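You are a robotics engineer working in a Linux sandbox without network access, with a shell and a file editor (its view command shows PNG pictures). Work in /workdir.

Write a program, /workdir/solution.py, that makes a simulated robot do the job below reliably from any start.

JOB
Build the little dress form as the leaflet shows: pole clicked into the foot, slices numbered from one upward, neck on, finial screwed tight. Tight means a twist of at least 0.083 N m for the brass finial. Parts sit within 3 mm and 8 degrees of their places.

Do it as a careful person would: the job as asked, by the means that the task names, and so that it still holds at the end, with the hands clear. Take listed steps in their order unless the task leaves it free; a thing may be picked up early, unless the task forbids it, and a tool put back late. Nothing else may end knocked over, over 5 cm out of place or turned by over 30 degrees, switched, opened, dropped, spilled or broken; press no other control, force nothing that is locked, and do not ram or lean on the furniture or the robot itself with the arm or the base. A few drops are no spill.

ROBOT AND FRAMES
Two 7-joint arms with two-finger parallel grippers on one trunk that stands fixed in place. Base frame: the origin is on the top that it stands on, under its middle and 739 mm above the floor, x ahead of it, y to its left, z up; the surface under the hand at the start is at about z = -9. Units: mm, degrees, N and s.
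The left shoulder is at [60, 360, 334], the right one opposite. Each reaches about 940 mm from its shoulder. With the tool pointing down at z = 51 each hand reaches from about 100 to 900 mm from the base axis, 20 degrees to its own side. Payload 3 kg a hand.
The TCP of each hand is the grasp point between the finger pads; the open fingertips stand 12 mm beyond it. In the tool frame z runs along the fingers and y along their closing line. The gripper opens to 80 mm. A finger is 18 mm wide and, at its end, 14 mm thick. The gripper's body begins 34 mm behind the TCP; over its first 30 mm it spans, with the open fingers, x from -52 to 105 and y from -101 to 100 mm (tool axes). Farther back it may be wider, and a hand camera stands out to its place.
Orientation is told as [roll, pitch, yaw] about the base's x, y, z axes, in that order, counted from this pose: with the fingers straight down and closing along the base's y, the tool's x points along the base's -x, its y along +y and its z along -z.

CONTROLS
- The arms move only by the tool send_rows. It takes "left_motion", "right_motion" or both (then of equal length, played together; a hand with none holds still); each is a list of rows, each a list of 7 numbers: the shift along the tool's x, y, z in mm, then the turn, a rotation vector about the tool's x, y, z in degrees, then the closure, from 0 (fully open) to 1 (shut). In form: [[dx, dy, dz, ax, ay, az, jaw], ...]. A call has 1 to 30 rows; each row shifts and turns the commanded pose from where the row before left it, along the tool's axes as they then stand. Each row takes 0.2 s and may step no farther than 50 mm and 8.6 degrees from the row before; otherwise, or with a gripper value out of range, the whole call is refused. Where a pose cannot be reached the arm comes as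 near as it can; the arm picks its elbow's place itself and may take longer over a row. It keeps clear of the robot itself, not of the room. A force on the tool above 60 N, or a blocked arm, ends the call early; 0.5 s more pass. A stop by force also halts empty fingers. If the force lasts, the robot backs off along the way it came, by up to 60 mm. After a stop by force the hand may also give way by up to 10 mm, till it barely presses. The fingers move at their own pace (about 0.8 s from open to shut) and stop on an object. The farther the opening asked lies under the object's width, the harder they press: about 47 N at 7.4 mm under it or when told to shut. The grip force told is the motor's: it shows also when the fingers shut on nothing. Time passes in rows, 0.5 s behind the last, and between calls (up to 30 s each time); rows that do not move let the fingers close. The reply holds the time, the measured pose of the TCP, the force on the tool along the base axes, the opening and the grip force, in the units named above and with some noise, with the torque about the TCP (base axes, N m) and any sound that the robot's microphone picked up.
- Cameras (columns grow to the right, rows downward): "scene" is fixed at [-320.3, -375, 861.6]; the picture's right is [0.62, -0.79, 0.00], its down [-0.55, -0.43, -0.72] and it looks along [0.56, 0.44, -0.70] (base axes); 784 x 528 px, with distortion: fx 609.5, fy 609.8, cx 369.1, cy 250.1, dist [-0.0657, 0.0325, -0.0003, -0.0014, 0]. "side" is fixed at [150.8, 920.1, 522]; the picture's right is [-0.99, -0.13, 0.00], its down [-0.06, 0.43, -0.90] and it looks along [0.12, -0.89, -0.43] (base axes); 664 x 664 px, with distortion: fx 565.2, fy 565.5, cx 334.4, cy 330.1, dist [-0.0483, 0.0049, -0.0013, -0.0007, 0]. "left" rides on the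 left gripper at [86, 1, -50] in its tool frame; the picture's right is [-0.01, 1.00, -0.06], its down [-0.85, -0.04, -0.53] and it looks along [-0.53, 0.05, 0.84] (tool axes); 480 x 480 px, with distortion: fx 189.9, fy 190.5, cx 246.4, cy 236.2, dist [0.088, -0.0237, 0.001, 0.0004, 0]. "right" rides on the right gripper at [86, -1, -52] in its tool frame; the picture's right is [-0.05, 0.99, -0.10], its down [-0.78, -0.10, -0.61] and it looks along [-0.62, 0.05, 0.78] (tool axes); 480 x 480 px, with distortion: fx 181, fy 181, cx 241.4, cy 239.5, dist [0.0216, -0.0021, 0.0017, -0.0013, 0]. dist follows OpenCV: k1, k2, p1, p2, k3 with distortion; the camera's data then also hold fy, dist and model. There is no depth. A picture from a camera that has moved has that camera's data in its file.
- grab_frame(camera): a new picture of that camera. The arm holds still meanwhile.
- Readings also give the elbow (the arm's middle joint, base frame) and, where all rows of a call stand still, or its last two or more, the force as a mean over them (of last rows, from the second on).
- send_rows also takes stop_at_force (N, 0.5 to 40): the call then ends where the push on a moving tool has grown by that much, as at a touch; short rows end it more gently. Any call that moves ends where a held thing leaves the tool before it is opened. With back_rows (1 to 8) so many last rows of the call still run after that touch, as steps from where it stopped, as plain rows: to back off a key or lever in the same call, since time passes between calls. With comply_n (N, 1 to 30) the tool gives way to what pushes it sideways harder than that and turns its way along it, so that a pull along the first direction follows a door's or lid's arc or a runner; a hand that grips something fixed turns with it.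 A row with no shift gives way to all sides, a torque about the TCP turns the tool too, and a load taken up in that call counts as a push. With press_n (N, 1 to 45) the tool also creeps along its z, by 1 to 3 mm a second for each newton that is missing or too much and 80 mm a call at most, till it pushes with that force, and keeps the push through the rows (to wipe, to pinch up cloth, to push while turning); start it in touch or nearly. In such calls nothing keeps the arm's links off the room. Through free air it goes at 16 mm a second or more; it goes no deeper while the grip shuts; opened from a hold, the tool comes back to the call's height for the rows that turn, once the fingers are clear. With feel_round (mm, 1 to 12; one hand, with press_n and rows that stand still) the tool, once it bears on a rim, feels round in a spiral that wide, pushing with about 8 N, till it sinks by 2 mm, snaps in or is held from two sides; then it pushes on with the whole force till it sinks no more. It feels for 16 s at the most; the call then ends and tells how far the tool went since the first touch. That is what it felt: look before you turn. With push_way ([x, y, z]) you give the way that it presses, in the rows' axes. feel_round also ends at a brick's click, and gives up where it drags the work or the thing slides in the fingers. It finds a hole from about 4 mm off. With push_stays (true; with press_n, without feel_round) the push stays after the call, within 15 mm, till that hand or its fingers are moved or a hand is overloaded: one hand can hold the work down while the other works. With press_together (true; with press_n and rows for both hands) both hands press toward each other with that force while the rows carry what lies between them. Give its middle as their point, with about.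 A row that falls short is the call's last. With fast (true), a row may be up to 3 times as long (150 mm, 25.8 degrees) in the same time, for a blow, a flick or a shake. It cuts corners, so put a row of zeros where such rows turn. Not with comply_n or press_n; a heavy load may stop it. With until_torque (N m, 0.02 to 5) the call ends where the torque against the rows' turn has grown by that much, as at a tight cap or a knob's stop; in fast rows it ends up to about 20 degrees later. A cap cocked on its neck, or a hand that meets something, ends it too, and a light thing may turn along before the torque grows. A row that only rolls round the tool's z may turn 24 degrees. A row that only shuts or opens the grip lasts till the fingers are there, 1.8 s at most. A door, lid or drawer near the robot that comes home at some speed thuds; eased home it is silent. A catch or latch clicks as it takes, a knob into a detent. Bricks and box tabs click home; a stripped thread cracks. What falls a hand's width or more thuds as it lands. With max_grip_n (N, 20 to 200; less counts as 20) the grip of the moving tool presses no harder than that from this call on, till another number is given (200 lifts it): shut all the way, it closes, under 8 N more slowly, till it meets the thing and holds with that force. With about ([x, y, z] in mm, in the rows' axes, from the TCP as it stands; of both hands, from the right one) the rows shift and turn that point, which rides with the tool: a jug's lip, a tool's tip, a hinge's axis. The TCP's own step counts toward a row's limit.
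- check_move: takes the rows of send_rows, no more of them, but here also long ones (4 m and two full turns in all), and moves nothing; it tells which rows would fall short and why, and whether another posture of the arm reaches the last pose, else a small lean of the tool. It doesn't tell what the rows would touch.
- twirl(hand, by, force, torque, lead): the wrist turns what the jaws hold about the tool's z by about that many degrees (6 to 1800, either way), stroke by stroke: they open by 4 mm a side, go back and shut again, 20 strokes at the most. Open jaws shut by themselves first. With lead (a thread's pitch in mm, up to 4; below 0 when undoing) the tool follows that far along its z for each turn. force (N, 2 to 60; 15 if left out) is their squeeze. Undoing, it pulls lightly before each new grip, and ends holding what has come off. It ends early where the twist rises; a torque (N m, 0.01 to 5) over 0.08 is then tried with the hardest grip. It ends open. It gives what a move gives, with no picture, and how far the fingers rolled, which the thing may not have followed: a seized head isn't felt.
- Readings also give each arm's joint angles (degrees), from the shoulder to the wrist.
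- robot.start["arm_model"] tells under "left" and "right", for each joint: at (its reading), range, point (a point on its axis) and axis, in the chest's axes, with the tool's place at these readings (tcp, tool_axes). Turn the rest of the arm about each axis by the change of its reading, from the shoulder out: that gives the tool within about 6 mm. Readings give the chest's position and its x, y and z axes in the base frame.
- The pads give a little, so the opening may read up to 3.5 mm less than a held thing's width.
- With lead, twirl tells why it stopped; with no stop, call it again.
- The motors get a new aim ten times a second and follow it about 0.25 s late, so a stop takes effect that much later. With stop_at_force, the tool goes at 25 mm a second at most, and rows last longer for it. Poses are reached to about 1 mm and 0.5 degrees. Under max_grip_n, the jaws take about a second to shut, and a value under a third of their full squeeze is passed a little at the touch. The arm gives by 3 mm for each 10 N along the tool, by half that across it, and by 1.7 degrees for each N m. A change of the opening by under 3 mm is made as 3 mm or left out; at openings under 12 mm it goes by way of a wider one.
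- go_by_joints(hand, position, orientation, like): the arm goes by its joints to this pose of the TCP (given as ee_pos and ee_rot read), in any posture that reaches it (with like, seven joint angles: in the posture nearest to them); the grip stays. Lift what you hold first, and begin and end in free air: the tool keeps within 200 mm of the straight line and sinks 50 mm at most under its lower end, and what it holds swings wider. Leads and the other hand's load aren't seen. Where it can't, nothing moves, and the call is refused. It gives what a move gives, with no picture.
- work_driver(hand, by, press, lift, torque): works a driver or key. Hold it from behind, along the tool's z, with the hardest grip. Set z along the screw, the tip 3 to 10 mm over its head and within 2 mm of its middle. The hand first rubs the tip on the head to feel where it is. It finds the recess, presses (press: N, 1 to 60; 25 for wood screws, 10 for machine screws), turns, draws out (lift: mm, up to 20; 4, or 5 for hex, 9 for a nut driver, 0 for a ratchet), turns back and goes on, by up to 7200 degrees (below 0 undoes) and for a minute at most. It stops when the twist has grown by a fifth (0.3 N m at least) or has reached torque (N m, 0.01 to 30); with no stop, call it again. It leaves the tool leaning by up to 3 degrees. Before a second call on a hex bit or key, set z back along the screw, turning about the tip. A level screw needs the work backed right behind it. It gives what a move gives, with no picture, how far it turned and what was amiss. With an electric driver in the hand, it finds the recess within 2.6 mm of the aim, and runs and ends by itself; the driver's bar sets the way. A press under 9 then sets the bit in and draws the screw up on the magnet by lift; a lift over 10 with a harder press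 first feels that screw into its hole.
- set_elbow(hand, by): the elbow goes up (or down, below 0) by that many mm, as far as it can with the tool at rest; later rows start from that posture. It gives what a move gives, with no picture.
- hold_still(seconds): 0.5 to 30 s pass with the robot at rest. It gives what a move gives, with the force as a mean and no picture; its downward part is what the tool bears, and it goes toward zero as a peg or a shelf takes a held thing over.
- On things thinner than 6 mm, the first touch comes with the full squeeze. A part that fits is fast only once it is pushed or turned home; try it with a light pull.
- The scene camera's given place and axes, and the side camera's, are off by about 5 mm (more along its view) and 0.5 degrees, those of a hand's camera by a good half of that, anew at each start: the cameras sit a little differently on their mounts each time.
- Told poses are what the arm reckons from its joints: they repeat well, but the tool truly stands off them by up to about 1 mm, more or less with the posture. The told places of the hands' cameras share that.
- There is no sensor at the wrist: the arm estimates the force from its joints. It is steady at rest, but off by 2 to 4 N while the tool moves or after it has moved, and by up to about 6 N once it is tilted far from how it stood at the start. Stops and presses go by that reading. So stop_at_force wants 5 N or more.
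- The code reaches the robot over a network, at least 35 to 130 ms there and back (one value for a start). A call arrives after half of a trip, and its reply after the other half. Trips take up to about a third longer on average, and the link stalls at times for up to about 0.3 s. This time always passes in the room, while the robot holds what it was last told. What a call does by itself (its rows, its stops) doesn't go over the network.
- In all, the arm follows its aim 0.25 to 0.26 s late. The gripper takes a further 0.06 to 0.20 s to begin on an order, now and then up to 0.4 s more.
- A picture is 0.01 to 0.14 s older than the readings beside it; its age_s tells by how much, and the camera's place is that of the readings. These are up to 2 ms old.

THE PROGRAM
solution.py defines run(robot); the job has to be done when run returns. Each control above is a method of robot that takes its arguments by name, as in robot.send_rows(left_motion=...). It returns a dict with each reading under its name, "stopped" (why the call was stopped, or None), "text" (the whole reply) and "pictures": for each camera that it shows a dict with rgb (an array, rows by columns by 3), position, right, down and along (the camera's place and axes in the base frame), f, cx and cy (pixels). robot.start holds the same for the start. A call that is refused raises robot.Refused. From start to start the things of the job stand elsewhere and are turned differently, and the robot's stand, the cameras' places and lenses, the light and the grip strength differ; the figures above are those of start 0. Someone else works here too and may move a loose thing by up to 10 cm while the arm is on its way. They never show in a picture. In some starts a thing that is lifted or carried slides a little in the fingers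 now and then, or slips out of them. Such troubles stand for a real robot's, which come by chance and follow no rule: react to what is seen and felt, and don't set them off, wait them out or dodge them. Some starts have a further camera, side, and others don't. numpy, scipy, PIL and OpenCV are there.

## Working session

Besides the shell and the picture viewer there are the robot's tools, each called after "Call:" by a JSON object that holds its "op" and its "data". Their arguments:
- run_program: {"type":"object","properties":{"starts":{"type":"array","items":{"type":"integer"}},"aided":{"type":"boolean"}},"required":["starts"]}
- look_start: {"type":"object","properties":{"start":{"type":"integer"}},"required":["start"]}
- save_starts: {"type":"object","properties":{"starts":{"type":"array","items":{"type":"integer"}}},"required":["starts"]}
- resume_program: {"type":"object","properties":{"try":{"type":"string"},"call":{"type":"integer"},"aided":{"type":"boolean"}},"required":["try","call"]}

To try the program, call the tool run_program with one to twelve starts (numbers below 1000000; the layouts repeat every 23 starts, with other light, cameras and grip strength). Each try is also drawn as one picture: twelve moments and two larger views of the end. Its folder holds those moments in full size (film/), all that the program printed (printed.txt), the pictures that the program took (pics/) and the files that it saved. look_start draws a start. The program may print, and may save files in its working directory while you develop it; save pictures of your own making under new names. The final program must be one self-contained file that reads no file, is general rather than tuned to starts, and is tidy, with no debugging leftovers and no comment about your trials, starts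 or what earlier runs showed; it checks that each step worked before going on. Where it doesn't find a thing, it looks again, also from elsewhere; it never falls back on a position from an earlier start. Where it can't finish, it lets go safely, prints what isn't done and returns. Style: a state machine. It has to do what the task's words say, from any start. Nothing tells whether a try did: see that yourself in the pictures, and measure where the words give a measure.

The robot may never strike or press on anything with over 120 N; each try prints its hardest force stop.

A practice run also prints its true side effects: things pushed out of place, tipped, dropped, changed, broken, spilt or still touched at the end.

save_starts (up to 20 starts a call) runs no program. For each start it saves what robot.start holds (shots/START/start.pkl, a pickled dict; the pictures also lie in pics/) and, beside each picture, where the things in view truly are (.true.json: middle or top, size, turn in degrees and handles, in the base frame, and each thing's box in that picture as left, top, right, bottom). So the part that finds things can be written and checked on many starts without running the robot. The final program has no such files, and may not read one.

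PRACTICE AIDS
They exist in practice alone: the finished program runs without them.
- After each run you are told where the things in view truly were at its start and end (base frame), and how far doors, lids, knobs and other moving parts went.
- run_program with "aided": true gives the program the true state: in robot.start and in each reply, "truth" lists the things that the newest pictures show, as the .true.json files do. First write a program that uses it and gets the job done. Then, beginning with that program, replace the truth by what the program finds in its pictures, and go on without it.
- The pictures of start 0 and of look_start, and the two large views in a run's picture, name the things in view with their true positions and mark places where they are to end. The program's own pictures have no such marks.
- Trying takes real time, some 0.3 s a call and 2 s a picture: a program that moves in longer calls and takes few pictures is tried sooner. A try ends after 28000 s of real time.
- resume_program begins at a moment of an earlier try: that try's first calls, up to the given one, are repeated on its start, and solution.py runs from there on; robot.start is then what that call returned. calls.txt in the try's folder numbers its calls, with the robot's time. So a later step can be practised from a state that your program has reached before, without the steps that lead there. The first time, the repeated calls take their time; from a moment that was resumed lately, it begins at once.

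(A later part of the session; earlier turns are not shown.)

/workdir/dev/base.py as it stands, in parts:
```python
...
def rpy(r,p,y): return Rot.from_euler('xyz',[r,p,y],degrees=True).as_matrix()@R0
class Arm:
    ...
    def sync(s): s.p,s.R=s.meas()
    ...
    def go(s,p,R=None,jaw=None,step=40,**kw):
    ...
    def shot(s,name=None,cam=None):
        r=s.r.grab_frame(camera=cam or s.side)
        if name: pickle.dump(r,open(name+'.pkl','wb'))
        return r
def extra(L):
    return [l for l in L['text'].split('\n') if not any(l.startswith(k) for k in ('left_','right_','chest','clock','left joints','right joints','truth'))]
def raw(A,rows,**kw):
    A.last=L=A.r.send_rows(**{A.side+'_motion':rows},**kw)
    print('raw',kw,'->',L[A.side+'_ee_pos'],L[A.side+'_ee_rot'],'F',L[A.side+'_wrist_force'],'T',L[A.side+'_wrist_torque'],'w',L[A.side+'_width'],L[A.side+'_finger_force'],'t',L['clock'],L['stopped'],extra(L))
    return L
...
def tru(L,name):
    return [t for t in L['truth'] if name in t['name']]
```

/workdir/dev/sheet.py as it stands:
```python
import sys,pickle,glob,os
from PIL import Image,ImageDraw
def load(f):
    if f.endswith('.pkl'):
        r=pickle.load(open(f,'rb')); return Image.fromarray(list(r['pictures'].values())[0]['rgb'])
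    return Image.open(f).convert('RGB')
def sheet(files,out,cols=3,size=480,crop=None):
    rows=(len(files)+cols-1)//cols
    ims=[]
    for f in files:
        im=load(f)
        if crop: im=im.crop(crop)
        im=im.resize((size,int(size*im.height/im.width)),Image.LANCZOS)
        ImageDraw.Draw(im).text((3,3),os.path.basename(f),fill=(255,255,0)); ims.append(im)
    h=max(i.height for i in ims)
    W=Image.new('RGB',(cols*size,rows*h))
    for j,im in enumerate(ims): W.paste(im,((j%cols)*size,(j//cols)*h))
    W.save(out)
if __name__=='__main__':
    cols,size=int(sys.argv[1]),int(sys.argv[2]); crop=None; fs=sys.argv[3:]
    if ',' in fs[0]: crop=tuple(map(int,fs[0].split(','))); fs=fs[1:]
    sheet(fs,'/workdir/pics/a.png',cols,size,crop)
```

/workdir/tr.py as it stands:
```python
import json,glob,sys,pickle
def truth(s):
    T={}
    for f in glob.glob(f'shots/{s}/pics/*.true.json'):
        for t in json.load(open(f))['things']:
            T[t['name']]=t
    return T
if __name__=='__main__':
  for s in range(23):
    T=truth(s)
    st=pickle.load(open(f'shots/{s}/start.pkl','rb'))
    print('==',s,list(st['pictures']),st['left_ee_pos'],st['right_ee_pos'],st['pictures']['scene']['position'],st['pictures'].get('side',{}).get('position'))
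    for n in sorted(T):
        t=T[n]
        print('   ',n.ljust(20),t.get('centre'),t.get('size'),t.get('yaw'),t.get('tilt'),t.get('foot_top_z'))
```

```bash
cd /workdir; head -32 runs/006_start0/printed.txt | cut -c1-400; python3 dev/sheet.py 4 400 runs/006_start0/{two1,two2,two3,two4,six2,six3,six4,six5}.pkl
```

```text
raw {'press_n': 25} -> [292.2, -12.1, 174.1] [-0.1, 0.2, 84.9] F [-1.2, -3.5, 21.9] T [-0.27, 0.07, -0.04] w 11.2 46.5 t 18.9 None []
raw {'press_n': 45} -> [292.2, -11.3, 173.1] [-0.3, -0.1, 85.1] F [-3.8, -6.2, 41.7] T [-0.19, 0.22, 0.05] w 11.2 47.1 t 21.1 None ['heard: snap']
raw {'press_n': 45} -> [292.5, -10.8, 173.1] [-0.3, -0.2, 85.0] F [-5.6, -7.5, 44.2] T [-0.11, 0.33, 0.1] w 11.2 46.9 t 23.2 None []
raw {} -> [292.1, -11.6, 173.3] [-0.2, -0.4, 85.0] F [0.5, -0.5, 0.5] T [0.18, 0.17, -0.11] w 80.1 0.1 t 25.6 None []
go right [292.1 -11.6 253.3] -> [290.6, -12.7, 235.3] [-0.3, 0.2, 85.1] F [-1.0, -0.9, 0.5] w 80.1 t 26.6 None []
{'name': 'flat pole', 'centre': [292.0, -12.0, 114.0], 'size': [17.0, 11.0, 167.0], 'yaw': 85.0, 'tilt': 0, 'foot_top_z': [31.0, 198.0]}
go right [ 271. -119.  260.] -> [271.1, -119.6, 259.6] [0.1, -0.1, 62.9] F [0.7, 0.5, 0.3] w 80.1 t 27.9 None []
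go right [ 271. -119.   60.] -> [270.6, -119.3, 60.6] [0.1, 0.3, 63.1] F [-0.4, -2.2, 2.0] w 80.1 t 29.5 None []
go right [ 271.  -119.    10.5] -> [271.7, -118.3, 10.4] [0.1, 0.1, 63.1] F [-0.7, -0.2, 0.8] w 80.1 t 31.0 None []
raw {'max_grip_n': 30} -> [271.5, -118.6, 10.0] [0.1, 0.1, 63.1] F [-1.0, -0.5, 0.6] T [0.11, -0.04, 0.04] w 52.8 26.4 t 33.0 None []
go right [ 271. -119.  240.] -> [270.8, -118.9, 239.5] [0.0, 0.1, 63.1] F [-1.2, -0.1, -0.3] w 52.8 t 34.9 None []
[{'name': 'number two slice', 'centre': [271.0, -119.0, 234.0], 'size': [86.0, 54.0, 15.0], 'yaw': -117.0, 'tilt': 0, 'foot_top_z': [227.0, 242.0]}]
go right [291.3 -12.7 240. ] -> [291.0, -12.2, 240.0] [-0.1, -0.1, 85.2] F [-0.9, -0.6, 0.4] w 52.8 t 36.1 None []
go right [291.3 -12.7 212. ] -> [291.0, -12.3, 212.1] [-0.1, -0.1, 85.1] F [-1.2, 0.8, 0.5] w 52.8 t 36.9 None []
[{'name': 'number two slice', 'centre': [291.0, -12.0, 207.0], 'size': [86.0, 54.0, 15.0], 'yaw': -95.0, 'tilt': 0, 'foot_top_z': [199.0, 214.0]}]
raw {'stop_at_force': 6} -> [291.6, -12.4, 167.7] [-0.1, -0.1, 85.1] F [-1.8, -0.8, 1.8] T [0.01, -0.23, 0.02] w 52.8 25.5 t 42.0 None []
raw {} -> [291.2, -12.3, 167.7] [-0.1, -0.1, 85.1] F [-2.0, -0.9, 2.1] T [0.04, -0.21, -0.05] w 71.8 0.0 t 43.2 None []
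[{'name': 'number two slice', 'centre': [292.0, -12.0, 59.0], 'size': [86.0, 54.0, 15.0], 'yaw': -94.0, 'tilt': 0, 'foot_top_z': [51.0, 66.0]}]
go right [291.2 -12.3 267.7] -> [291.3, -12.5, 268.1] [0.1, -0.1, 85.1] F [-0.7, -0.3, -0.4] w 71.8 t 44.5 None []
go right [387.  18. 260.] -> [388.2, 18.1, 259.0] [-0.3, 0.3, -6.3] F [-1.3, -0.3, 1.2] w 79.8 t 47.5 None []
go right [387.  18.  60.] -> [387.2, 18.1, 59.4] [-0.1, 0.2, -6.1] F [-0.7, -0.5, 0.6] w 79.8 t 49.1 None []
go right [387.   18.   10.5] -> [387.8, 21.7, 52.1] [0.7, -0.5, -5.9] F [-1.0, -0.7, 0.5] w 79.8 t 51.3 stopped in row 4 (right hand): the arm was blocked (forearm on something outside); the commanded pose is now the measured one []
raw {'max_grip_n': 30} -> [387.9, 21.8, 51.7] [0.7, -0.5, -5.9] F [-1.0, -0.7, 0.5] T [0.01, -0.25, -0.11] w 0.0 36.5 t 54.6 None ['hardest press of base, trunk or arm so far: 55 N', 'stops so far: 1']
go right [387.  18. 240.] -> [386.0, 17.8, 240.0] [0.7, -0.6, -5.9] F [-1.3, -0.9, -0.1] w 0.0 t 56.3 None []
[{'name': 'number five slice', 'centre': [387.0, 18.0, 5.0], 'size': [69.0, 49.0, 15.0], 'yaw': -6.0, 'tilt': 0, 'foot_top_z': [-3.0, 12.0]}]
go right [291.3 -12.7 240. ] -> [291.2, -12.8, 240.0] [0.0, 0.1, 84.9] F [0.1, 0.3, -0.2] w 0.0 t 59.5 None []
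go right [291.3 -12.7 212. ] -> [291.3, -12.4, 212.3] [0.0, 0.1, 84.9] F [-0.4, -0.8, 1.6] w 0.0 t 60.3 None []
[{'name': 'number five slice', 'centre': [387.0, 18.0, 5.0], 'size': [69.0, 49.0, 15.0], 'yaw': -6.0, 'tilt': 0, 'foot_top_z': [-3.0, 12.0]}]
raw {'stop_at_force': 6} -> [291.1, -12.3, 210.3] [0.0, 0.0, 84.9] F [-0.9, -1.0, 1.0] T [0.09, 0.04, 0.08] w 0.0 35.4 t 61.7 stopped in row 4 (right hand): the force on the tool changed by as much as was asked; the commanded pose now lies on the row's line, as far along as the tool got ['hardest press of base, trunk or arm so far: 55 N', 'stops so far: 1', "stopped in row 4 (right hand): the forc
raw {} -> [291.1, -12.3, 210.2] [0.0, 0.0, 84.9] F [-0.7, -0.9, 0.6] T [0.06, 0.02, 0.04] w 71.8 0.0 t 63.2 None ['hardest press of base, trunk or arm so far: 55 N', 'stops so far: 1']
[{'name': 'number five slice', 'centre': [387.0, 18.0, 5.0], 'size': [69.0, 49.0, 15.0], 'yaw': -6.0, 'tilt': 0, 'foot_top_z': [-3.0, 12.0]}]
go right [291.1 -12.3 310.2] -> [290.4, -12.5, 310.8] [-0.1, -0.1, 84.9] F [0.1, -1.4, -1.1] w 71.8 t 64.4 None []
```

View /workdir/pics/a.png

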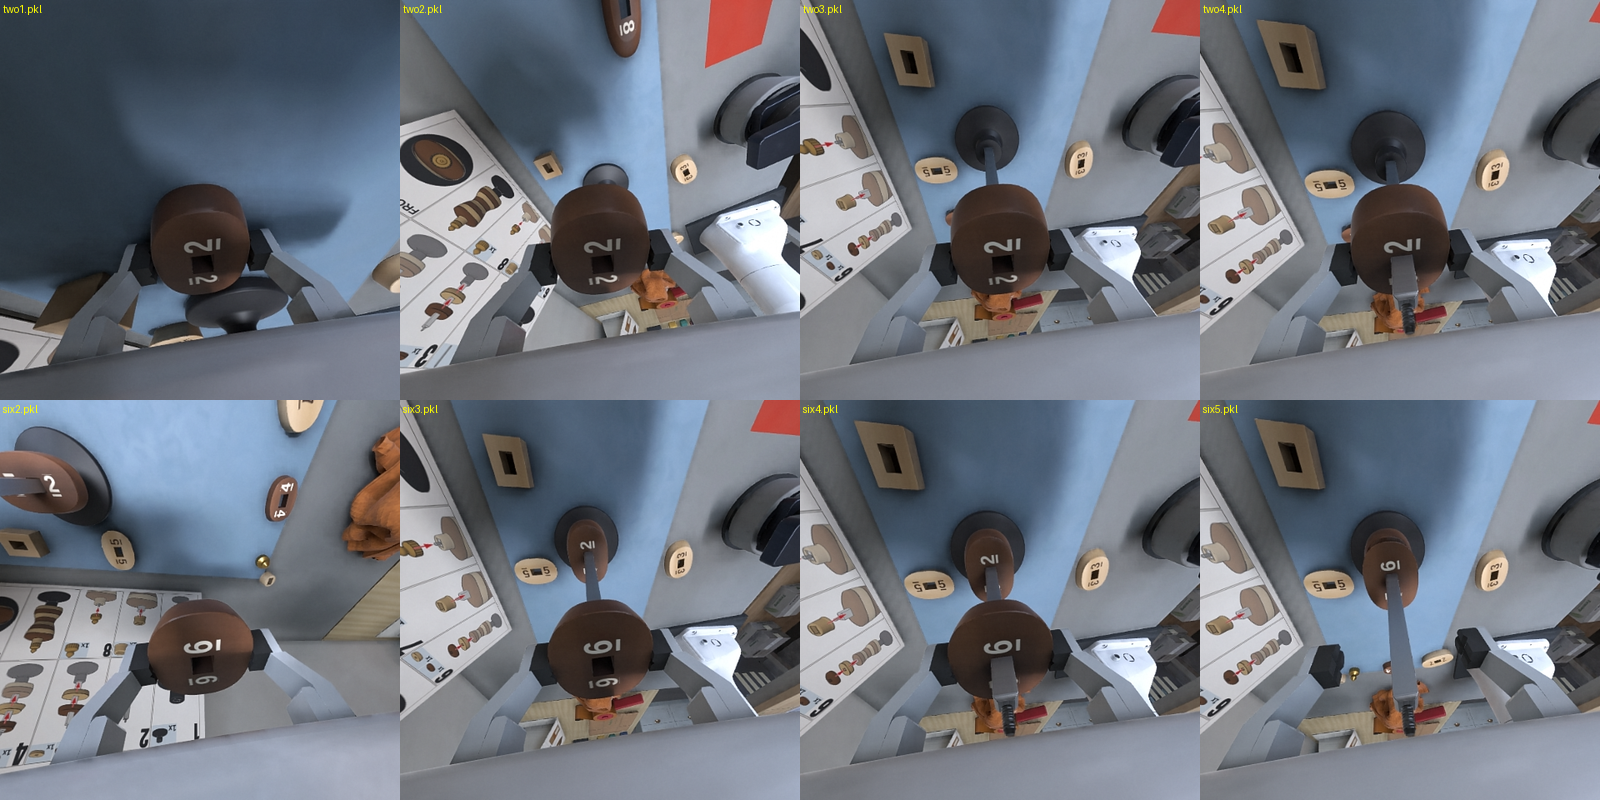

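```bash
cd /workdir
cat dev/base.py > solution.py; cat >> solution.py <<'E'
def run(robot):
    A=Arm(robot,'right'); B=Arm(robot,'left')
    A.go([330,-420,400],rpy(0,0,0))
    B.go([440,288,200],rpy(0,0,25),jaw=0.4)
    B.go([440,288,50]); B.shot('f0')
    B.go([440,288.5,10.5],step=15); B.shot('f1')
    B.jaw=1; raw(B,[[0,0,0,0,0,0,1]],max_grip_n=30)
    B.go([440,288,240]); print(tru(B.shot('f2'),'finial'))
    B.go([292,-12,240],rpy(0,0,-40))
    B.go([292,-12,218]); print(tru(B.shot('f3'),'finial'),tru(B.last,'pole'))
    raw(B,[[0,0,1.5,0,0,0,1]]*16,stop_at_force=5)
    print(tru(B.shot('f4'),'finial'))
    for by,tq in ((360,0.06),(360,0.06),(1800,0.06),(1800,0.12)):
        L=robot.twirl(hand='left',by=by,force=20,torque=tq,lead=1.0)
        print(L['left_ee_pos'],L['left_ee_rot'],L['left_wrist_force'],L['left_wrist_torque'],L['left_width'],L['clock'],L['stopped'],extra(L))
        r=B.shot('f5'); print(tru(r,'finial'),tru(r,'foot'))
E
```

```text
(no output)
```

Call:
{"op": "resume_program", "data": {"try": "006_start0", "call": 71, "aided": true}}

```text
start 0: the program ran to its end; ended at 299 s after 22 calls; force stops 0; side effects: none; picture: runs/007_start0/film.png
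truly, at the start (base frame, mm): iron foot middle [291.0, -13.0, 24.0], turned -95.0 degrees; number one slice middle [263.0, -360.0, 2.0], turned 82.0 degrees; number two slice middle [271.0, -119.0, 5.0], turned -117.0 degrees; number three slice middle [125.0, 56.0, -1.0], turned 97.0 degrees; number four slice middle [334.0, 298.0, 5.0], turned -1.0 degrees; number five slice middle [387.0, 18.0, 5.0], turned -6.0 degrees; number six slice middle [376.0, 141.0, 5.0], turned 179.0 degrees; number seven slice middle [219.0, 293.0, 5.0], turned -166.0 degrees; number eight slice middle [153.0, -220.0, 5.0], turned 77.0 degrees; wooden neck middle [485.0, 309.0, 3.0], turned -7.0 degrees; flat pole middle [359.0, -116.0, 84.0], turned 79.0 degrees; brass finial middle [440.0, 288.0, 11.0], turned -16.0 degrees; leaflet middle [557.0, -68.0, 124.0], turned -102.0 degrees; blue work board middle [292.0, 2.0, 6.0], turned -101.0 degrees; orange t-shirt middle [359.0, 520.0, 22.0], its own corners (two of the hem, then the upper outer ends) [[366.0, 484.0, -2.0], [374.0, 510.0, -7.0], [453.0, 560.0, -8.0], [254.0, 512.0, -7.0]], the middle of its top edge [349.0, 566.0, -7.0], 21% lying open
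truly, at the end (base frame, mm): iron foot middle [291.0, -11.0, 24.0], turned -98.0 degrees; number one slice middle [263.0, -361.0, 2.0], turned 82.0 degrees; number two slice middle [292.0, -11.0, 59.0], turned -98.0 degrees; number three slice middle [125.0, 56.0, -1.0], turned 97.0 degrees; number four slice middle [334.0, 298.0, 5.0], turned -1.0 degrees; number five slice middle [387.0, 18.0, 5.0], turned -6.0 degrees; number six slice middle [291.0, -10.0, 74.0], turned -99.0 degrees; number seven slice middle [219.0, 294.0, 5.0], turned -166.0 degrees; number eight slice middle [154.0, -220.0, 5.0], turned 77.0 degrees; wooden neck middle [486.0, 310.0, 3.0], turned -7.0 degrees; flat pole middle [291.0, -11.0, 114.0], turned 81.0 degrees; brass finial middle [291.0, -11.0, 203.0], turned 69.0 degrees; blue work board middle [292.0, 2.0, 6.0], turned -101.0 degrees; leaflet middle [557.0, -68.0, 124.0], turned -102.0 degrees
se now lies on the row's line, as far along as the tool got ['hardest press of base, trunk or arm so far: 55 N', 'stops so far: 1', "stopped in row 8 (left hand): the force on the tool changed by as much as was asked; the commanded pose now lies on the row's line, as far along as the tool got"]
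[{'name': 'brass finial', 'centre': [292.0, -11.0, 209.0], 'size': [27.0, 25.0, 28.0], 'yaw': -80.0, 'tilt': 0, 'foot_top_z': [195.0, 223.0]}]
[291.9, -11.4, 207.2] [-0.3, 0.1, 139.9] [0.1, -0.6, -0.4] [0.04, 0.05, -0.05] 39.5 124.5 None ['hardest press of base, trunk or arm so far: 55 N', 'stops so far: 1', 'fingers rolled: 360.0', 'strokes: 3']
[{'name': 'brass finial', 'centre': [292.0, -11.0, 208.0], 'size': [27.0, 25.0, 28.0], 'yaw': -80.0, 'tilt': 0, 'foot_top_z': [194.0, 222.0]}] [{'name': 'iron foot', 'centre': [292.0, -11.0, 24.0], 'size': [103.0, 103.0, 54.0], 'yaw': -95.0, 'tilt': 0, 'foot_top_z': [-3.0, 51.0]}]
[292.0, -11.4, 205.6] [-0.1, 0.2, 139.6] [0.0, -0.1, -0.1] [-0.07, 0.05, 0.03] 39.5 156.9 None ['hardest press of base, trunk or arm so far: 55 N', 'stops so far: 1', 'fingers rolled: 360.0', 'strokes: 3']
[{'name': 'brass finial', 'centre': [292.0, -11.0, 207.0], 'size': [27.0, 25.0, 28.0], 'yaw': -80.0, 'tilt': 0, 'foot_top_z': [193.0, 222.0]}] [{'name': 'iron foot', 'centre': [292.0, -11.0, 24.0], 'size': [103.0, 103.0, 54.0], 'yaw': -95.0, 'tilt': 0, 'foot_top_z': [-3.0, 51.0]}]
[291.7, -11.4, 202.5] [0.7, 0.4, 119.5] [0.1, -0.5, 0.2] [-0.02, 0.17, -0.02] 39.5 228.5 None ['hardest press of base, trunk or arm so far: 55 N', 'stops so far: 1', 'fingers rolled: 920.0', 'strokes: 6']
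[{'name': 'brass finial', 'centre': [292.0, -11.0, 205.0], 'size': [27.0, 25.0, 28.0], 'yaw': 80.0, 'tilt': 0, 'foot_top_z': [191.0, 219.0]}] [{'name': 'iron foot', 'centre': [292.0, -11.0, 24.0], 'size': [103.0, 103.0, 54.0], 'yaw': -95.0, 'tilt': 0, 'foot_top_z': [-3.0, 51.0]}]
[291.8, -12.0, 200.9] [-0.2, -0.1, -74.6] [2.0, 0.8, -0.1] [-0.16, 0.26, -0.02] 40.2 299.2 the twist at the wrist rose to the torque asked for ['hardest press of base, trunk or arm so far: 55 N', 'stops so far: 1', 'fingers rolled: 732.0', 'strokes: 7', 'stopped: the twist at the wrist rose to the torque asked for']
[{'name': 'brass finial', 'centre': [291.0, -11.0, 203.0], 'size': [27.0, 25.0, 28.0], 'yaw': 69.0, 'tilt': 0, 'foot_top_z': [189.0, 217.0]}] [{'name': 'iron foot', 'centre': [291.0, -11.0, 24.0], 'size': [103.0, 103.0, 54.0], 'yaw': -98.0, 'tilt': 0, 'foot_top_z': [-3.0, 51.0]}]
```

```bash
cd /workdir; tail -8 runs/007_start0/calls.txt; cat dev/base.py > solution.py; cat >> solution.py <<'E'
def extra(L): return [l for l in L['text'].split('\n') if l.startswith(('heard','fingers','strokes','stopped','the '))]
def run(robot):
    B=Arm(robot,'left')
    def st():
        r=B.shot(); f=tru(r,'finial')[0]; o=tru(r,'foot')[0]; print('   ',f['centre'],f['yaw'],o['centre'],o['yaw'])
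    for i in range(3):
        L=robot.twirl(hand='left',by=1800,force=15,torque=0.06,lead=1.0)
        print(L['left_ee_pos'],L['left_ee_rot'],L['left_wrist_force'],L['left_wrist_torque'],L['left_width'],L['clock'],L['stopped'],extra(L)); st()
        if L['stopped']: break
    print([l for l in L['text'].split('\n') if 'allow' in l])
    B.last=L; B.sync(); B.jaw=0.5
    B.go(B.p,rpy(0,0,30))
    raw(B,[[0,0,0,0,0,0,1]],max_grip_n=200)
    raw(B,[[0,0,0,0,0,0,1]]*5,press_n=20); st()
    for tq in (0.1,0.1,0.1,0.1,0.1,0.1,0.1,0.1):
        raw(B,[[0,0,0,0,0,1.5,1]]*20,press_n=20,until_torque=tq); st()
E
```

```text
86 124.5 s twirl
87 124.7 s grab_frame
88 156.9 s twirl
89 157.0 s grab_frame
90 228.5 s twirl
91 228.6 s grab_frame
92 299.2 s twirl
93 299.3 s grab_frame
```

Call:
{"op": "resume_program", "data": {"try": "007_start0", "call": 91, "aided": true}}

```text
start 0: the program ran to its end; ended at 339 s after 24 calls; force stops 0; side effects: form finial is still touched; picture: runs/008_start0/film.png
truly, at the start (base frame, mm): iron foot middle [291.0, -13.0, 24.0], turned -95.0 degrees; number one slice middle [263.0, -360.0, 2.0], turned 82.0 degrees; number two slice middle [271.0, -119.0, 5.0], turned -117.0 degrees; number three slice middle [125.0, 56.0, -1.0], turned 97.0 degrees; number four slice middle [334.0, 298.0, 5.0], turned -1.0 degrees; number five slice middle [387.0, 18.0, 5.0], turned -6.0 degrees; number six slice middle [376.0, 141.0, 5.0], turned 179.0 degrees; number seven slice middle [219.0, 293.0, 5.0], turned -166.0 degrees; number eight slice middle [153.0, -220.0, 5.0], turned 77.0 degrees; wooden neck middle [485.0, 309.0, 3.0], turned -7.0 degrees; flat pole middle [359.0, -116.0, 84.0], turned 79.0 degrees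; brass finial middle [440.0, 288.0, 11.0], turned -16.0 degrees; leaflet middle [557.0, -68.0, 124.0], turned -102.0 degrees; blue work board middle [292.0, 2.0, 6.0], turned -101.0 degrees; orange t-shirt middle [359.0, 520.0, 22.0], its own corners (two of the hem, then the upper outer ends) [[366.0, 484.0, -2.0], [374.0, 510.0, -7.0], [453.0, 560.0, -8.0], [254.0, 512.0, -7.0]], the middle of its top edge [349.0, 566.0, -7.0], 21% lying open
truly, at the end (base frame, mm): iron foot middle [294.0, -12.0, 24.0], turned -96.0 degrees; number one slice middle [263.0, -361.0, 2.0], turned 82.0 degrees; number two slice middle [294.0, -11.0, 59.0], turned -96.0 degrees; number three slice middle [125.0, 56.0, -1.0], turned 97.0 degrees; number four slice middle [334.0, 298.0, 5.0], turned -1.0 degrees; number five slice middle [387.0, 18.0, 5.0], turned -6.0 degrees; number six slice middle [294.0, -12.0, 74.0], turned -97.0 degrees; number seven slice middle [220.0, 294.0, 5.0], turned -166.0 degrees; number eight slice middle [154.0, -220.0, 5.0], turned 77.0 degrees; wooden neck middle [486.0, 310.0, 3.0], turned -7.0 degrees; flat pole middle [294.0, -12.0, 114.0], turned 84.0 degrees; brass finial middle [294.0, -12.0, 203.0], turned -127.0 degrees; blue work board middle [292.0, 2.0, 6.0], turned -101.0 degrees; leaflet middle [557.0, -68.0, 124.0], turned -102.0 degrees
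 19.8] F [-0.7, 1.6, -0.2] T [-0.02, 0.1, -0.05] w 24.8 46.7 t 333.4 stopped in row 3 (left hand): the torque grew by the amount asked; the commanded pose is now the measured one ['stopped in row 3 (left hand): the torque grew by the amount asked; the commanded pose is now the measured one']
    [293.0, -12.0, 203.0] -126.0 [293.0, -12.0, 24.0] -95.0
raw {'press_n': 20, 'until_torque': 0.1} -> [293.3, -12.2, 201.8] [0.2, -0.2, 19.4] F [0.0, 1.1, -0.6] T [-0.03, 0.18, -0.05] w 24.8 47.0 t 334.4 stopped in row 2 (left hand): the torque grew by the amount asked; the commanded pose is now the measured one ['stopped in row 2 (left hand): the torque grew by the amount asked; the commanded pose is now the measured one']
    [293.0, -12.0, 203.0] -127.0 [293.0, -12.0, 24.0] -95.0
raw {'press_n': 20, 'until_torque': 0.1} -> [293.5, -11.9, 201.9] [0.2, -0.3, 19.2] F [0.2, 1.2, -0.1] T [-0.13, 0.17, -0.08] w 24.8 46.7 t 335.4 stopped in row 2 (left hand): the torque grew by the amount asked; the commanded pose is now the measured one ['stopped in row 2 (left hand): the torque grew by the amount asked; the commanded pose is now the measured one']
    [293.0, -12.0, 203.0] -127.0 [293.0, -12.0, 24.0] -95.0
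raw {'press_n': 20, 'until_torque': 0.1} -> [293.8, -11.8, 201.9] [0.2, -0.3, 18.8] F [-0.4, 2.4, 0.4] T [-0.15, 0.03, -0.12] w 24.8 46.9 t 336.4 stopped in row 2 (left hand): the torque grew by the amount asked; the commanded pose is now the measured one ['stopped in row 2 (left hand): the torque grew by the amount asked; the commanded pose is now the measured one']
    [293.0, -12.0, 203.0] -127.0 [293.0, -12.0, 24.0] -96.0
raw {'press_n': 20, 'until_torque': 0.1} -> [293.9, -11.8, 201.9] [0.1, -0.3, 18.3] F [0.2, 1.8, 0.5] T [-0.04, 0.09, -0.08] w 24.8 46.6 t 337.4 stopped in row 2 (left hand): the torque grew by the amount asked; the commanded pose is now the measured one ['stopped in row 2 (left hand): the torque grew by the amount asked; the commanded pose is now the measured one']
    [293.0, -12.0, 203.0] -127.0 [293.0, -12.0, 24.0] -96.0
raw {'press_n': 20, 'until_torque': 0.1} -> [294.2, -11.9, 201.9] [0.1, -0.4, 18.1] F [0.8, 1.0, 1.2] T [-0.05, 0.21, 0.01] w 24.8 47.0 t 338.4 stopped in row 2 (left hand): the torque grew by the amount asked; the commanded pose is now the measured one ['stopped in row 2 (left hand): the torque grew by the amount asked; the commanded pose is now the measured one']
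    [294.0, -12.0, 203.0] -127.0 [294.0, -12.0, 24.0] -96.0
```

```bash
cd /workdir; head -14 runs/008_start0/printed.txt | cut -c1-330;  cat runs/008_start0/calls.txt | sed -n 92,104p
```

```text
[291.8, -11.3, 202.6] [-0.8, 0.0, 119.0] [1.2, -0.6, 0.0] [-0.12, 0.19, -0.02] 39.2 300.9 None ['fingers rolled: 900.0', 'strokes: 6']
    [292.0, -12.0, 203.0] -97.0 [292.0, -12.0, 24.0] -95.0
[292.3, -11.1, 202.4] [0.5, 0.2, -80.3] [0.4, 1.2, -0.4] [-0.18, 0.11, -0.04] 39.2 322.6 the twist at the wrist rose to the torque asked for ['fingers rolled: 12.0', 'strokes: 2', 'stopped: the twist at the wrist rose to the torque asked for']
    [292.0, -12.0, 203.0] -117.0 [292.0, -12.0, 24.0] -95.0
[]
go left [292.3 -11.1 202.4] -> [292.3, -10.9, 202.1] [0.1, -0.3, 30.2] F [1.4, 1.3, -1.0] w 39.2 t 326.1 None []
raw {'max_grip_n': 200} -> [292.6, -11.3, 202.3] [0.1, -0.3, 30.1] F [2.1, -0.4, -0.9] T [-0.13, 0.1, -0.12] w 24.8 47.1 t 327.1 None []
raw {'press_n': 20} -> [292.8, -12.3, 201.9] [0.3, -0.3, 30.0] F [-0.9, 4.9, 19.5] T [0.01, 0.26, -0.21] w 24.8 47.1 t 328.6 None []
    [293.0, -12.0, 203.0] -117.0 [292.0, -12.0, 24.0] -95.0
raw {'press_n': 20, 'until_torque': 0.1} -> [292.8, -12.0, 201.9] [0.2, -0.1, 25.8] F [0.9, 1.1, 1.1] T [-0.22, 0.18, -0.03] w 24.8 47.1 t 330.5 stopped in row 4 (left hand): the torque grew by the amount asked; the commanded pose is now the measured one ['stopped in row 4 (left hand): the torque grew by the amount asked; the co
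    [292.0, -12.0, 203.0] -121.0 [292.0, -12.0, 24.0] -95.0
raw {'press_n': 20, 'until_torque': 0.1} -> [293.1, -12.3, 201.9] [0.3, -0.2, 20.4] F [-0.5, 0.7, 0.3] T [-0.08, 0.12, -0.12] w 24.8 47.2 t 332.3 stopped in row 6 (left hand): the torque grew by the amount asked; the commanded pose is now the measured one ['stopped in row 6 (left hand): the torque grew by the amount asked; the c
    [293.0, -12.0, 203.0] -126.0 [293.0, -12.0, 24.0] -95.0
raw {'press_n': 20, 'until_torque': 0.1} -> [293.2, -12.3, 201.8] [0.3, -0.2, 19.8] F [-0.7, 1.6, -0.2] T [-0.02, 0.1, -0.05] w 24.8 46.7 t 333.4 stopped in row 3 (left hand): the torque grew by the amount asked; the commanded pose is now the measured one ['stopped in row 3 (left hand): the torque grew by the amount asked; the c
92 300.9 s twirl
93 301.0 s grab_frame
94 322.6 s twirl
95 322.7 s grab_frame
96 326.1 s send_rows
97 327.1 s send_rows
98 328.6 s send_rows
99 328.7 s grab_frame
100 330.5 s send_rows
101 330.6 s grab_frame
102 332.3 s send_rows
103 332.4 s grab_frame
104 333.4 s send_rows
```

```bash
cd /workdir; cat dev/base.py > solution.py; cat >> solution.py <<'E'
def run(robot):
    B=Arm(robot,'left')
    def st(tag):
        L=B.last
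        r=B.shot(); f=tru(r,'finial')[0]; o=tru(r,'foot')[0]; p=tru(r,'pole')[0]
        print(tag,'hand',L['left_ee_pos'],L['left_ee_rot'][2],'F',L['left_wrist_force'],'T',L['left_wrist_torque'][2],'fin',f['centre'][2],f['yaw'],'foot',o['centre'][:2],o['yaw'],p['yaw'],[l for l in L['text'].split('\n') if l.startswith(('heard','stopped'))])
    def rows(r,**kw): B.last=robot.send_rows(left_motion=r,**kw)
    for i in range(4):
        rows([[0,0,0,0,0,2,1]]*4+[[0,0,0,0,0,0,1]]*4); st('free')
    for pn in (10,10,20,20,30,30,40,40):
        rows([[0,0,0,0,0,0,1]]*4+[[0,0,0,0,0,2,1]]*4+[[0,0,0,0,0,0,1]]*4,press_n=pn); st(pn)
E
```

```text
(no output)
```

Call:
{"op": "resume_program", "data": {"try": "008_start0", "call": 97, "aided": true}}

```text
start 0: the program ran to its end; ended at 361 s after 24 calls; force stops 0; side effects: form finial is still touched; picture: runs/009_start0/film.png
truly, at the start (base frame, mm): iron foot middle [291.0, -13.0, 24.0], turned -95.0 degrees; number one slice middle [263.0, -360.0, 2.0], turned 82.0 degrees; number two slice middle [271.0, -119.0, 5.0], turned -117.0 degrees; number three slice middle [125.0, 56.0, -1.0], turned 97.0 degrees; number four slice middle [334.0, 298.0, 5.0], turned -1.0 degrees; number five slice middle [387.0, 18.0, 5.0], turned -6.0 degrees; number six slice middle [376.0, 141.0, 5.0], turned 179.0 degrees; number seven slice middle [219.0, 293.0, 5.0], turned -166.0 degrees; number eight slice middle [153.0, -220.0, 5.0], turned 77.0 degrees; wooden neck middle [485.0, 309.0, 3.0], turned -7.0 degrees; flat pole middle [359.0, -116.0, 84.0], turned 79.0 degrees; brass finial middle [440.0, 288.0, 11.0], turned -16.0 degrees; leaflet middle [557.0, -68.0, 124.0], turned -102.0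 degrees; blue work board middle [292.0, 2.0, 6.0], turned -101.0 degrees; orange t-shirt middle [359.0, 520.0, 22.0], its own corners (two of the hem, then the upper outer ends) [[366.0, 484.0, -2.0], [374.0, 510.0, -7.0], [453.0, 560.0, -8.0], [254.0, 512.0, -7.0]], the middle of its top edge [349.0, 566.0, -7.0], 21% lying open
truly, at the end (base frame, mm): iron foot middle [294.0, -13.0, 24.0], turned -142.0 degrees; number one slice middle [263.0, -361.0, 2.0], turned 82.0 degrees; number two slice middle [295.0, -13.0, 59.0], turned -142.0 degrees; number three slice middle [125.0, 56.0, -1.0], turned 97.0 degrees; number four slice middle [335.0, 298.0, 5.0], turned -1.0 degrees; number five slice middle [387.0, 18.0, 5.0], turned -6.0 degrees; number six slice middle [295.0, -13.0, 74.0], turned -142.0 degrees; number seven slice middle [220.0, 294.0, 5.0], turned -166.0 degrees; number eight slice middle [154.0, -220.0, 5.0], turned 77.0 degrees; wooden neck middle [486.0, 310.0, 3.0], turned -6.0 degrees; flat pole middle [294.0, -13.0, 114.0], turned 38.0 degrees; brass finial middle [294.0, -13.0, 203.0], turned -174.0 degrees; blue work board middle [292.0, 2.0, 6.0], turned -101.0 degrees; leaflet middle [557.0, -68.0, 124.0], turned -102.0 degrees
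free hand [292.3, -11.5, 202.1] 22.1 F [1.7, -0.7, -0.4] T -0.07 fin 203.0 -125.0 foot [292.0, -12.0] -95.0 85.0 []
free hand [292.0, -11.6, 202.1] 14.4 F [2.3, 1.2, -0.3] T 0.26 fin 203.0 -133.0 foot [292.0, -11.0] -101.0 78.0 []
free hand [292.1, -11.2, 202.1] 6.5 F [1.4, 0.1, -0.7] T 0.27 fin 203.0 -140.0 foot [292.0, -11.0] -109.0 71.0 []
free hand [292.3, -11.0, 202.1] -1.7 F [1.0, 0.0, -1.0] T 0.21 fin 203.0 -148.0 foot [292.0, -11.0] -117.0 63.0 []
10 hand [292.9, -12.1, 201.9] -8.5 F [-0.2, 0.5, 12.1] T 0.68 fin 203.0 -152.0 foot [292.0, -12.0] -121.0 59.0 []
10 hand [293.0, -11.7, 201.9] -16.7 F [0.2, 1.6, 9.7] T 0.63 fin 203.0 -161.0 foot [293.0, -11.0] -129.0 50.0 []
20 hand [293.9, -13.1, 201.7] -23.9 F [-0.8, 0.1, 20.2] T 0.99 fin 203.0 -165.0 foot [294.0, -13.0] -134.0 46.0 []
20 hand [293.6, -13.1, 201.4] -32.2 F [-0.3, 0.9, 20.5] T 0.94 fin 203.0 -170.0 foot [293.0, -12.0] -138.0 41.0 []
30 hand [294.3, -13.5, 200.8] -40.4 F [-0.4, 3.0, 29.3] T 0.66 fin 203.0 -171.0 foot [293.0, -12.0] -139.0 40.0 []
30 hand [294.7, -13.7, 200.6] -48.5 F [-1.5, 2.4, 29.9] T 0.67 fin 203.0 -172.0 foot [294.0, -12.0] -140.0 39.0 []
40 hand [295.1, -14.4, 200.4] -56.7 F [-1.9, 4.0, 39.9] T 0.48 fin 203.0 -173.0 foot [294.0, -13.0] -141.0 38.0 []
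40 hand [295.1, -14.8, 200.4] -64.7 F [0.8, 2.4, 40.2] T 0.64 fin 203.0 -174.0 foot [294.0, -13.0] -142.0 38.0 []
```

```bash
cd /workdir
cat > solution.py <<'E'
import numpy as np, pickle, time
from scipy.spatial.transform import Rotation as Rot
R0=np.diag([-1.,1,-1])
def rpy(r,p,y): return Rot.from_euler('xyz',[r,p,y],degrees=True).as_matrix()@R0
def run(robot):
    log=[];views=[]
    cur={s:np.array([*robot.start[s+'_ee_pos'],robot.start[s+'_ee_rot'][2]]) for s in ('left','right')}
    def go(s,t):
        t=np.array(t,float); d=t-cur[s]
        n=max(1,int(np.ceil(max(np.linalg.norm(d[:3])/45,abs(d[3])/8.5))))
        rows=[[*map(float,rpy(0,0,cur[s][3]+d[3]*i/n).T@d[:3]/n),0,0,float(-d[3]/n),0] for i in range(n)]
        for i in range(0,n,30):
            L=robot.send_rows(**{s+'_motion':rows[i:i+30]})
        cur[s]=t
        log.append((s,t,L[s+'_ee_pos'],L[s+'_ee_rot'],L[s+'_joint angles'],L['stopped']))
        if L['stopped'] or np.linalg.norm(np.array(L[s+'_ee_pos'])-t[:3])>3: print('SHORT',log[-1])
    for s,k in (('left',1),('right',-1)):
        go(s,[*cur[s][:2],380,0]); go(s,[380,k*400,400,0])
    for s,k in (('right',-1),('left',1)):
        for x,y,yaw in [(340,400,90),(340,150,75),(300,80,0),(340,150,-90),(320,150,-180),(340,400,-90)]:
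            go(s,[x,k*y,235,k*yaw]); views.append(robot.grab_frame(camera=s))
        go(s,[380,k*400,400,0])
    pickle.dump(dict(start=robot.start,log=log,views=views),open('survey.pkl','wb'))
E
```

```text
(no output)
```

Call:
{"op": "run_program", "data": {"starts": [0,3,6], "aided": true}}

```text
start 0: the program ran to its end; ended at 44 s after 30 calls; force stops 0; side effects: none; picture: runs/010_start0/film.png
truly, at the start (base frame, mm): iron foot middle [291.0, -13.0, 24.0], turned -95.0 degrees; number one slice middle [263.0, -360.0, 2.0], turned 82.0 degrees; number two slice middle [271.0, -119.0, 5.0], turned -117.0 degrees; number three slice middle [125.0, 56.0, -1.0], turned 97.0 degrees; number four slice middle [334.0, 298.0, 5.0], turned -1.0 degrees; number five slice middle [387.0, 18.0, 5.0], turned -6.0 degrees; number six slice middle [376.0, 141.0, 5.0], turned 179.0 degrees; number seven slice middle [219.0, 293.0, 5.0], turned -166.0 degrees; number eight slice middle [153.0, -220.0, 5.0], turned 77.0 degrees; wooden neck middle [485.0, 309.0, 3.0], turned -7.0 degrees; flat pole middle [359.0, -116.0, 84.0], turned 79.0 degrees; brass finial middle [440.0, 288.0, 11.0], turned -16.0 degrees; leaflet middle [557.0, -68.0, 124.0], turned -102.0 degrees; blue work board middle [292.0, 2.0, 6.0], turned -101.0 degrees; orange t-shirt middle [359.0, 520.0, 22.0], its own corners (two of the hem, then the upper outer ends) [[366.0, 484.0, -2.0], [374.0, 510.0, -7.0], [453.0, 560.0, -8.0], [254.0, 512.0, -7.0]], the middle of its top edge [349.0, 566.0, -7.0], 21% lying open
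truly, at the end (base frame, mm): iron foot middle [291.0, -13.0, 24.0], turned -95.0 degrees; number one slice middle [263.0, -360.0, 2.0], turned 82.0 degrees; number two slice middle [271.0, -119.0, 5.0], turned -117.0 degrees; number three slice middle [125.0, 56.0, -1.0], turned 97.0 degrees; number four slice middle [334.0, 298.0, 5.0], turned -1.0 degrees; number five slice middle [387.0, 18.0, 5.0], turned -6.0 degrees; number six slice middle [376.0, 141.0, 5.0], turned 179.0 degrees; number seven slice middle [219.0, 293.0, 5.0], turned -166.0 degrees; number eight slice middle [153.0, -220.0, 5.0], turned 77.0 degrees; wooden neck middle [485.0, 309.0, 3.0], turned -7.0 degrees; flat pole middle [359.0, -116.0, 84.0], turned 79.0 degrees; brass finial middle [440.0, 288.0, 11.0], turned -16.0 degrees; orange t-shirt middle [359.0, 520.0, 22.0], its own corners (two of the hem, then the upper outer ends) [[366.0, 484.0, -2.0], [374.0, 510.0, -7.0], [453.0, 560.0, -8.0], [254.0, 512.0, -7.0]], the middle of its top edge [349.0, 566.0, -7.0], 21% lying open

start 3: the program ran to its end; ended at 45 s after 30 calls; force stops 0; side effects: none; picture: runs/010_start3/film.png
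truly, at the start (base frame, mm): iron foot middle [368.0, 106.0, 29.0], turned -148.0 degrees; number one slice middle [420.0, 274.0, 8.0], turned -173.0 degrees; number two slice middle [305.0, 246.0, 8.0], turned -92.0 degrees; number three slice middle [218.0, 0.0, 8.0], turned -114.0 degrees; number four slice middle [206.0, 315.0, 8.0], turned -132.0 degrees; number five slice middle [393.0, -37.0, 8.0], turned 150.0 degrees; number six slice middle [319.0, -217.0, 8.0], turned 128.0 degrees; number seven slice middle [204.0, 395.0, 8.0], turned 7.0 degrees; number eight slice middle [524.0, -177.0, 8.0], turned -11.0 degrees; wooden neck middle [392.0, 414.0, 9.0], turned 175.0 degrees; flat pole middle [458.0, -2.0, 93.0], turned -88.0 degrees; brass finial middle [246.0, 247.0, 15.0], turned -127.0 degrees; leaflet middle [612.0, 177.0, 126.0], turned -83.0 degrees; blue work board middle [352.0, 96.0, 9.0], turned -84.0 degrees
truly, at the end (base frame, mm): iron foot middle [368.0, 106.0, 29.0], turned -148.0 degrees; number one slice middle [420.0, 274.0, 8.0], turned -173.0 degrees; number two slice middle [305.0, 246.0, 8.0], turned -92.0 degrees; number three slice middle [218.0, 0.0, 8.0], turned -114.0 degrees; number four slice middle [206.0, 315.0, 8.0], turned -132.0 degrees; number five slice middle [393.0, -37.0, 8.0], turned 150.0 degrees; number six slice middle [319.0, -217.0, 8.0], turned 128.0 degrees; number seven slice middle [204.0, 395.0, 8.0], turned 7.0 degrees; number eight slice middle [524.0, -177.0, 8.0], turned -11.0 degrees; wooden neck middle [392.0, 414.0, 9.0], turned 175.0 degrees; flat pole middle [458.0, -2.0, 93.0], turned -88.0 degrees; brass finial middle [246.0, 247.0, 15.0], turned -127.0 degrees; orange t-shirt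 middle [262.0, 611.0, 24.0], its own corners (two of the hem, then the upper outer ends) [[279.0, 578.0, 0.0], [280.0, 605.0, -5.0], [340.0, 677.0, -5.0], [164.0, 572.0, -5.0]], the middle of its top edge [239.0, 652.0, -4.0], 21% lying open

start 6: the program ran to its end; ended at 44 s after 30 calls; force stops 0; side effects: none; picture: runs/010_start6/film.png
truly, at the start (base frame, mm): iron foot middle [285.0, -44.0, 24.0], turned 6.0 degrees; number one slice middle [168.0, -106.0, 4.0], turned 135.0 degrees; number two slice middle [183.0, 235.0, 3.0], turned 114.0 degrees; number three slice middle [180.0, -271.0, 4.0], turned -145.0 degrees; number four slice middle [441.0, 144.0, 4.0], turned 68.0 degrees; number five slice middle [426.0, 287.0, 4.0], turned -80.0 degrees; number six slice middle [328.0, 190.0, 4.0], turned -165.0 degrees; number seven slice middle [306.0, -177.0, 4.0], turned -150.0 degrees; number eight slice middle [392.0, -282.0, 4.0], turned -172.0 degrees; wooden neck middle [237.0, 116.0, 5.0], turned 178.0 degrees; flat pole middle [373.0, -117.0, 84.0], turned 82.0 degrees; brass finial middle [234.0, 314.0, 11.0], turned 73.0 degrees; leaflet middle [561.0, -38.0, 124.0], turned -98.0 degrees; blue work board middle [299.0, -3.0, 5.0], turned -98.0 degrees
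truly, at the end (base frame, mm): iron foot middle [285.0, -44.0, 24.0], turned 6.0 degrees; number one slice middle [168.0, -106.0, 4.0], turned 135.0 degrees; number two slice middle [183.0, 235.0, 3.0], turned 114.0 degrees; number three slice middle [180.0, -271.0, 4.0], turned -145.0 degrees; number four slice middle [441.0, 144.0, 4.0], turned 68.0 degrees; number five slice middle [426.0, 287.0, 4.0], turned -80.0 degrees; number six slice middle [328.0, 190.0, 4.0], turned -165.0 degrees; number seven slice middle [306.0, -177.0, 4.0], turned -150.0 degrees; number eight slice middle [392.0, -282.0, 4.0], turned -172.0 degrees; wooden neck middle [237.0, 116.0, 5.0], turned 178.0 degrees; flat pole middle [373.0, -117.0, 84.0], turned 82.0 degrees; brass finial middle [234.0, 314.0, 11.0], turned 73.0 degrees; orange t-shirt middle [338.0, 518.0, 21.0], its own corners (two of the hem, then the upper outer ends) [[346.0, 482.0, -2.0], [353.0, 509.0, -8.0], [430.0, 564.0, -8.0], [233.0, 504.0, -8.0]], the middle of its top edge [326.0, 564.0, -7.0], 21% lying open
```

```bash
cd /workdir; ls runs; python3 -c "
import pickle,glob
d=pickle.load(open(glob.glob('runs/010_*/survey.pkl')[0],'rb'))
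for l in d['log']: print(l)
"; python3 dev/sheet.py 4 400 $(ls runs/012_*/pics/0*.png | tail -12)
```

```text
003_start0
004_start0
005_start0
006_start0
007_start0
008_start0
009_start0
010_start0
010_start3
010_start6
('left', array([487.2, 210.3, 380. ,   0. ]), [487.0, 210.3, 380.0], [0.0, -0.1, 0.0], [7.4, -18.8, 10.8, 131.3, 3.7, 67.2, 16.2], None)
('left', array([380., 400., 400.,   0.]), [380.1, 400.4, 399.7], [-0.2, -0.2, -0.1], [-0.7, -43.9, -5.2, 147.7, -3.5, 75.9, -3.7], None)
('right', array([ 475.8, -276. ,  380. ,    0. ]), [475.3, -275.8, 379.8], [0.0, -0.2, 0.1], [5.5, -23.8, 5.3, 136.0, 2.3, 67.5, 9.4], None)
('right', array([ 380., -400.,  400.,    0.]), [379.0, -400.2, 399.8], [0.2, -0.3, 0.1], [-0.6, -44.2, -5.3, 147.8, -3.6, 75.9, -3.7], None)
('right', array([ 340., -400.,  235.,  -90.]), [339.8, -400.2, 234.3], [-0.1, 0.2, -90.2], [-20.2, -43.7, 14.5, 172.0, 13.0, 51.6, 72.5], None)
('right', array([ 340., -150.,  235.,  -75.]), [339.4, -150.0, 234.7], [-0.1, -0.3, -75.0], [1.7, -32.8, 38.1, 160.4, 25.6, 49.6, 92.8], None)
('right', array([300., -80., 235.,   0.]), [299.5, -79.7, 234.6], [0.1, -0.4, 0.0], [20.4, -26.5, 31.0, 158.1, 18.3, 46.2, 35.8], None)
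('right', array([ 340., -150.,  235.,   90.]), [340.3, -150.1, 234.3], [-0.1, -0.1, 90.1], [31.5, -26.9, 5.8, 161.6, 3.7, 45.1, -56.0], None)
('right', array([ 320., -150.,  235.,  180.]), [319.5, -149.8, 234.5], [-0.2, 0.0, -179.9], [48.8, -30.8, -11.0, 164.2, -7.6, 46.2, -135.6], None)
('right', array([ 340., -400.,  235.,   90.]), [338.8, -400.6, 234.6], [-0.2, -0.2, 89.8], [2.9, -44.1, -13.8, 172.3, -12.0, 51.3, -89.3], None)
('right', array([ 380., -400.,  400.,    0.]), [378.8, -399.8, 400.0], [0.0, -0.3, 0.1], [-16.2, -44.5, 7.1, 147.9, 5.2, 76.0, -12.3], None)
('left', array([340., 400., 235.,  90.]), [340.3, 400.1, 234.5], [0.3, -0.2, 90.1], [-20.4, -43.5, 14.9, 171.8, 12.8, 51.7, 72.7], None)
('left', array([340., 150., 235.,  75.]), [339.7, 149.4, 235.1], [-0.1, -0.3, 75.1], [1.6, -32.9, 38.3, 160.4, 25.8, 49.4, 92.8], None)
('left', array([300.,  80., 235.,   0.]), [299.5, 79.7, 234.3], [0.3, -0.2, 0.0], [20.0, -26.3, 31.3, 157.8, 18.1, 46.6, 36.0], None)
('left', array([340., 150., 235., -90.]), [340.3, 150.3, 234.5], [0.0, 0.1, -90.0], [31.2, -26.9, 6.1, 161.5, 3.7, 45.4, -55.9], None)
('left', array([ 320.,  150.,  235., -180.]), [319.2, 149.2, 234.7], [0.0, 0.3, 179.8], [48.5, -30.7, -10.5, 164.2, -7.6, 46.2, -135.4], None)
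('left', array([340., 400., 235., -90.]), [339.8, 399.9, 234.7], [0.0, 0.0, -89.9], [3.0, -43.7, -13.6, 172.1, -12.0, 51.4, -89.2], None)
('left', array([380., 400., 400.,   0.]), [380.0, 399.9, 400.0], [0.2, -0.1, 0.1], [-16.1, -44.1, 7.2, 147.6, 5.0, 76.1, -12.1], None)ls: cannot access 'runs/012_*/pics/0*.png': No such file or directory
Traceback (most recent call last):
  File "/workdir/dev/sheet.py", line 21, in <module>
    if ',' in fs[0]: crop=tuple(map(int,fs[0].split(','))); fs=fs[1:]
              ~~^^^
IndexError: list index out of range
```

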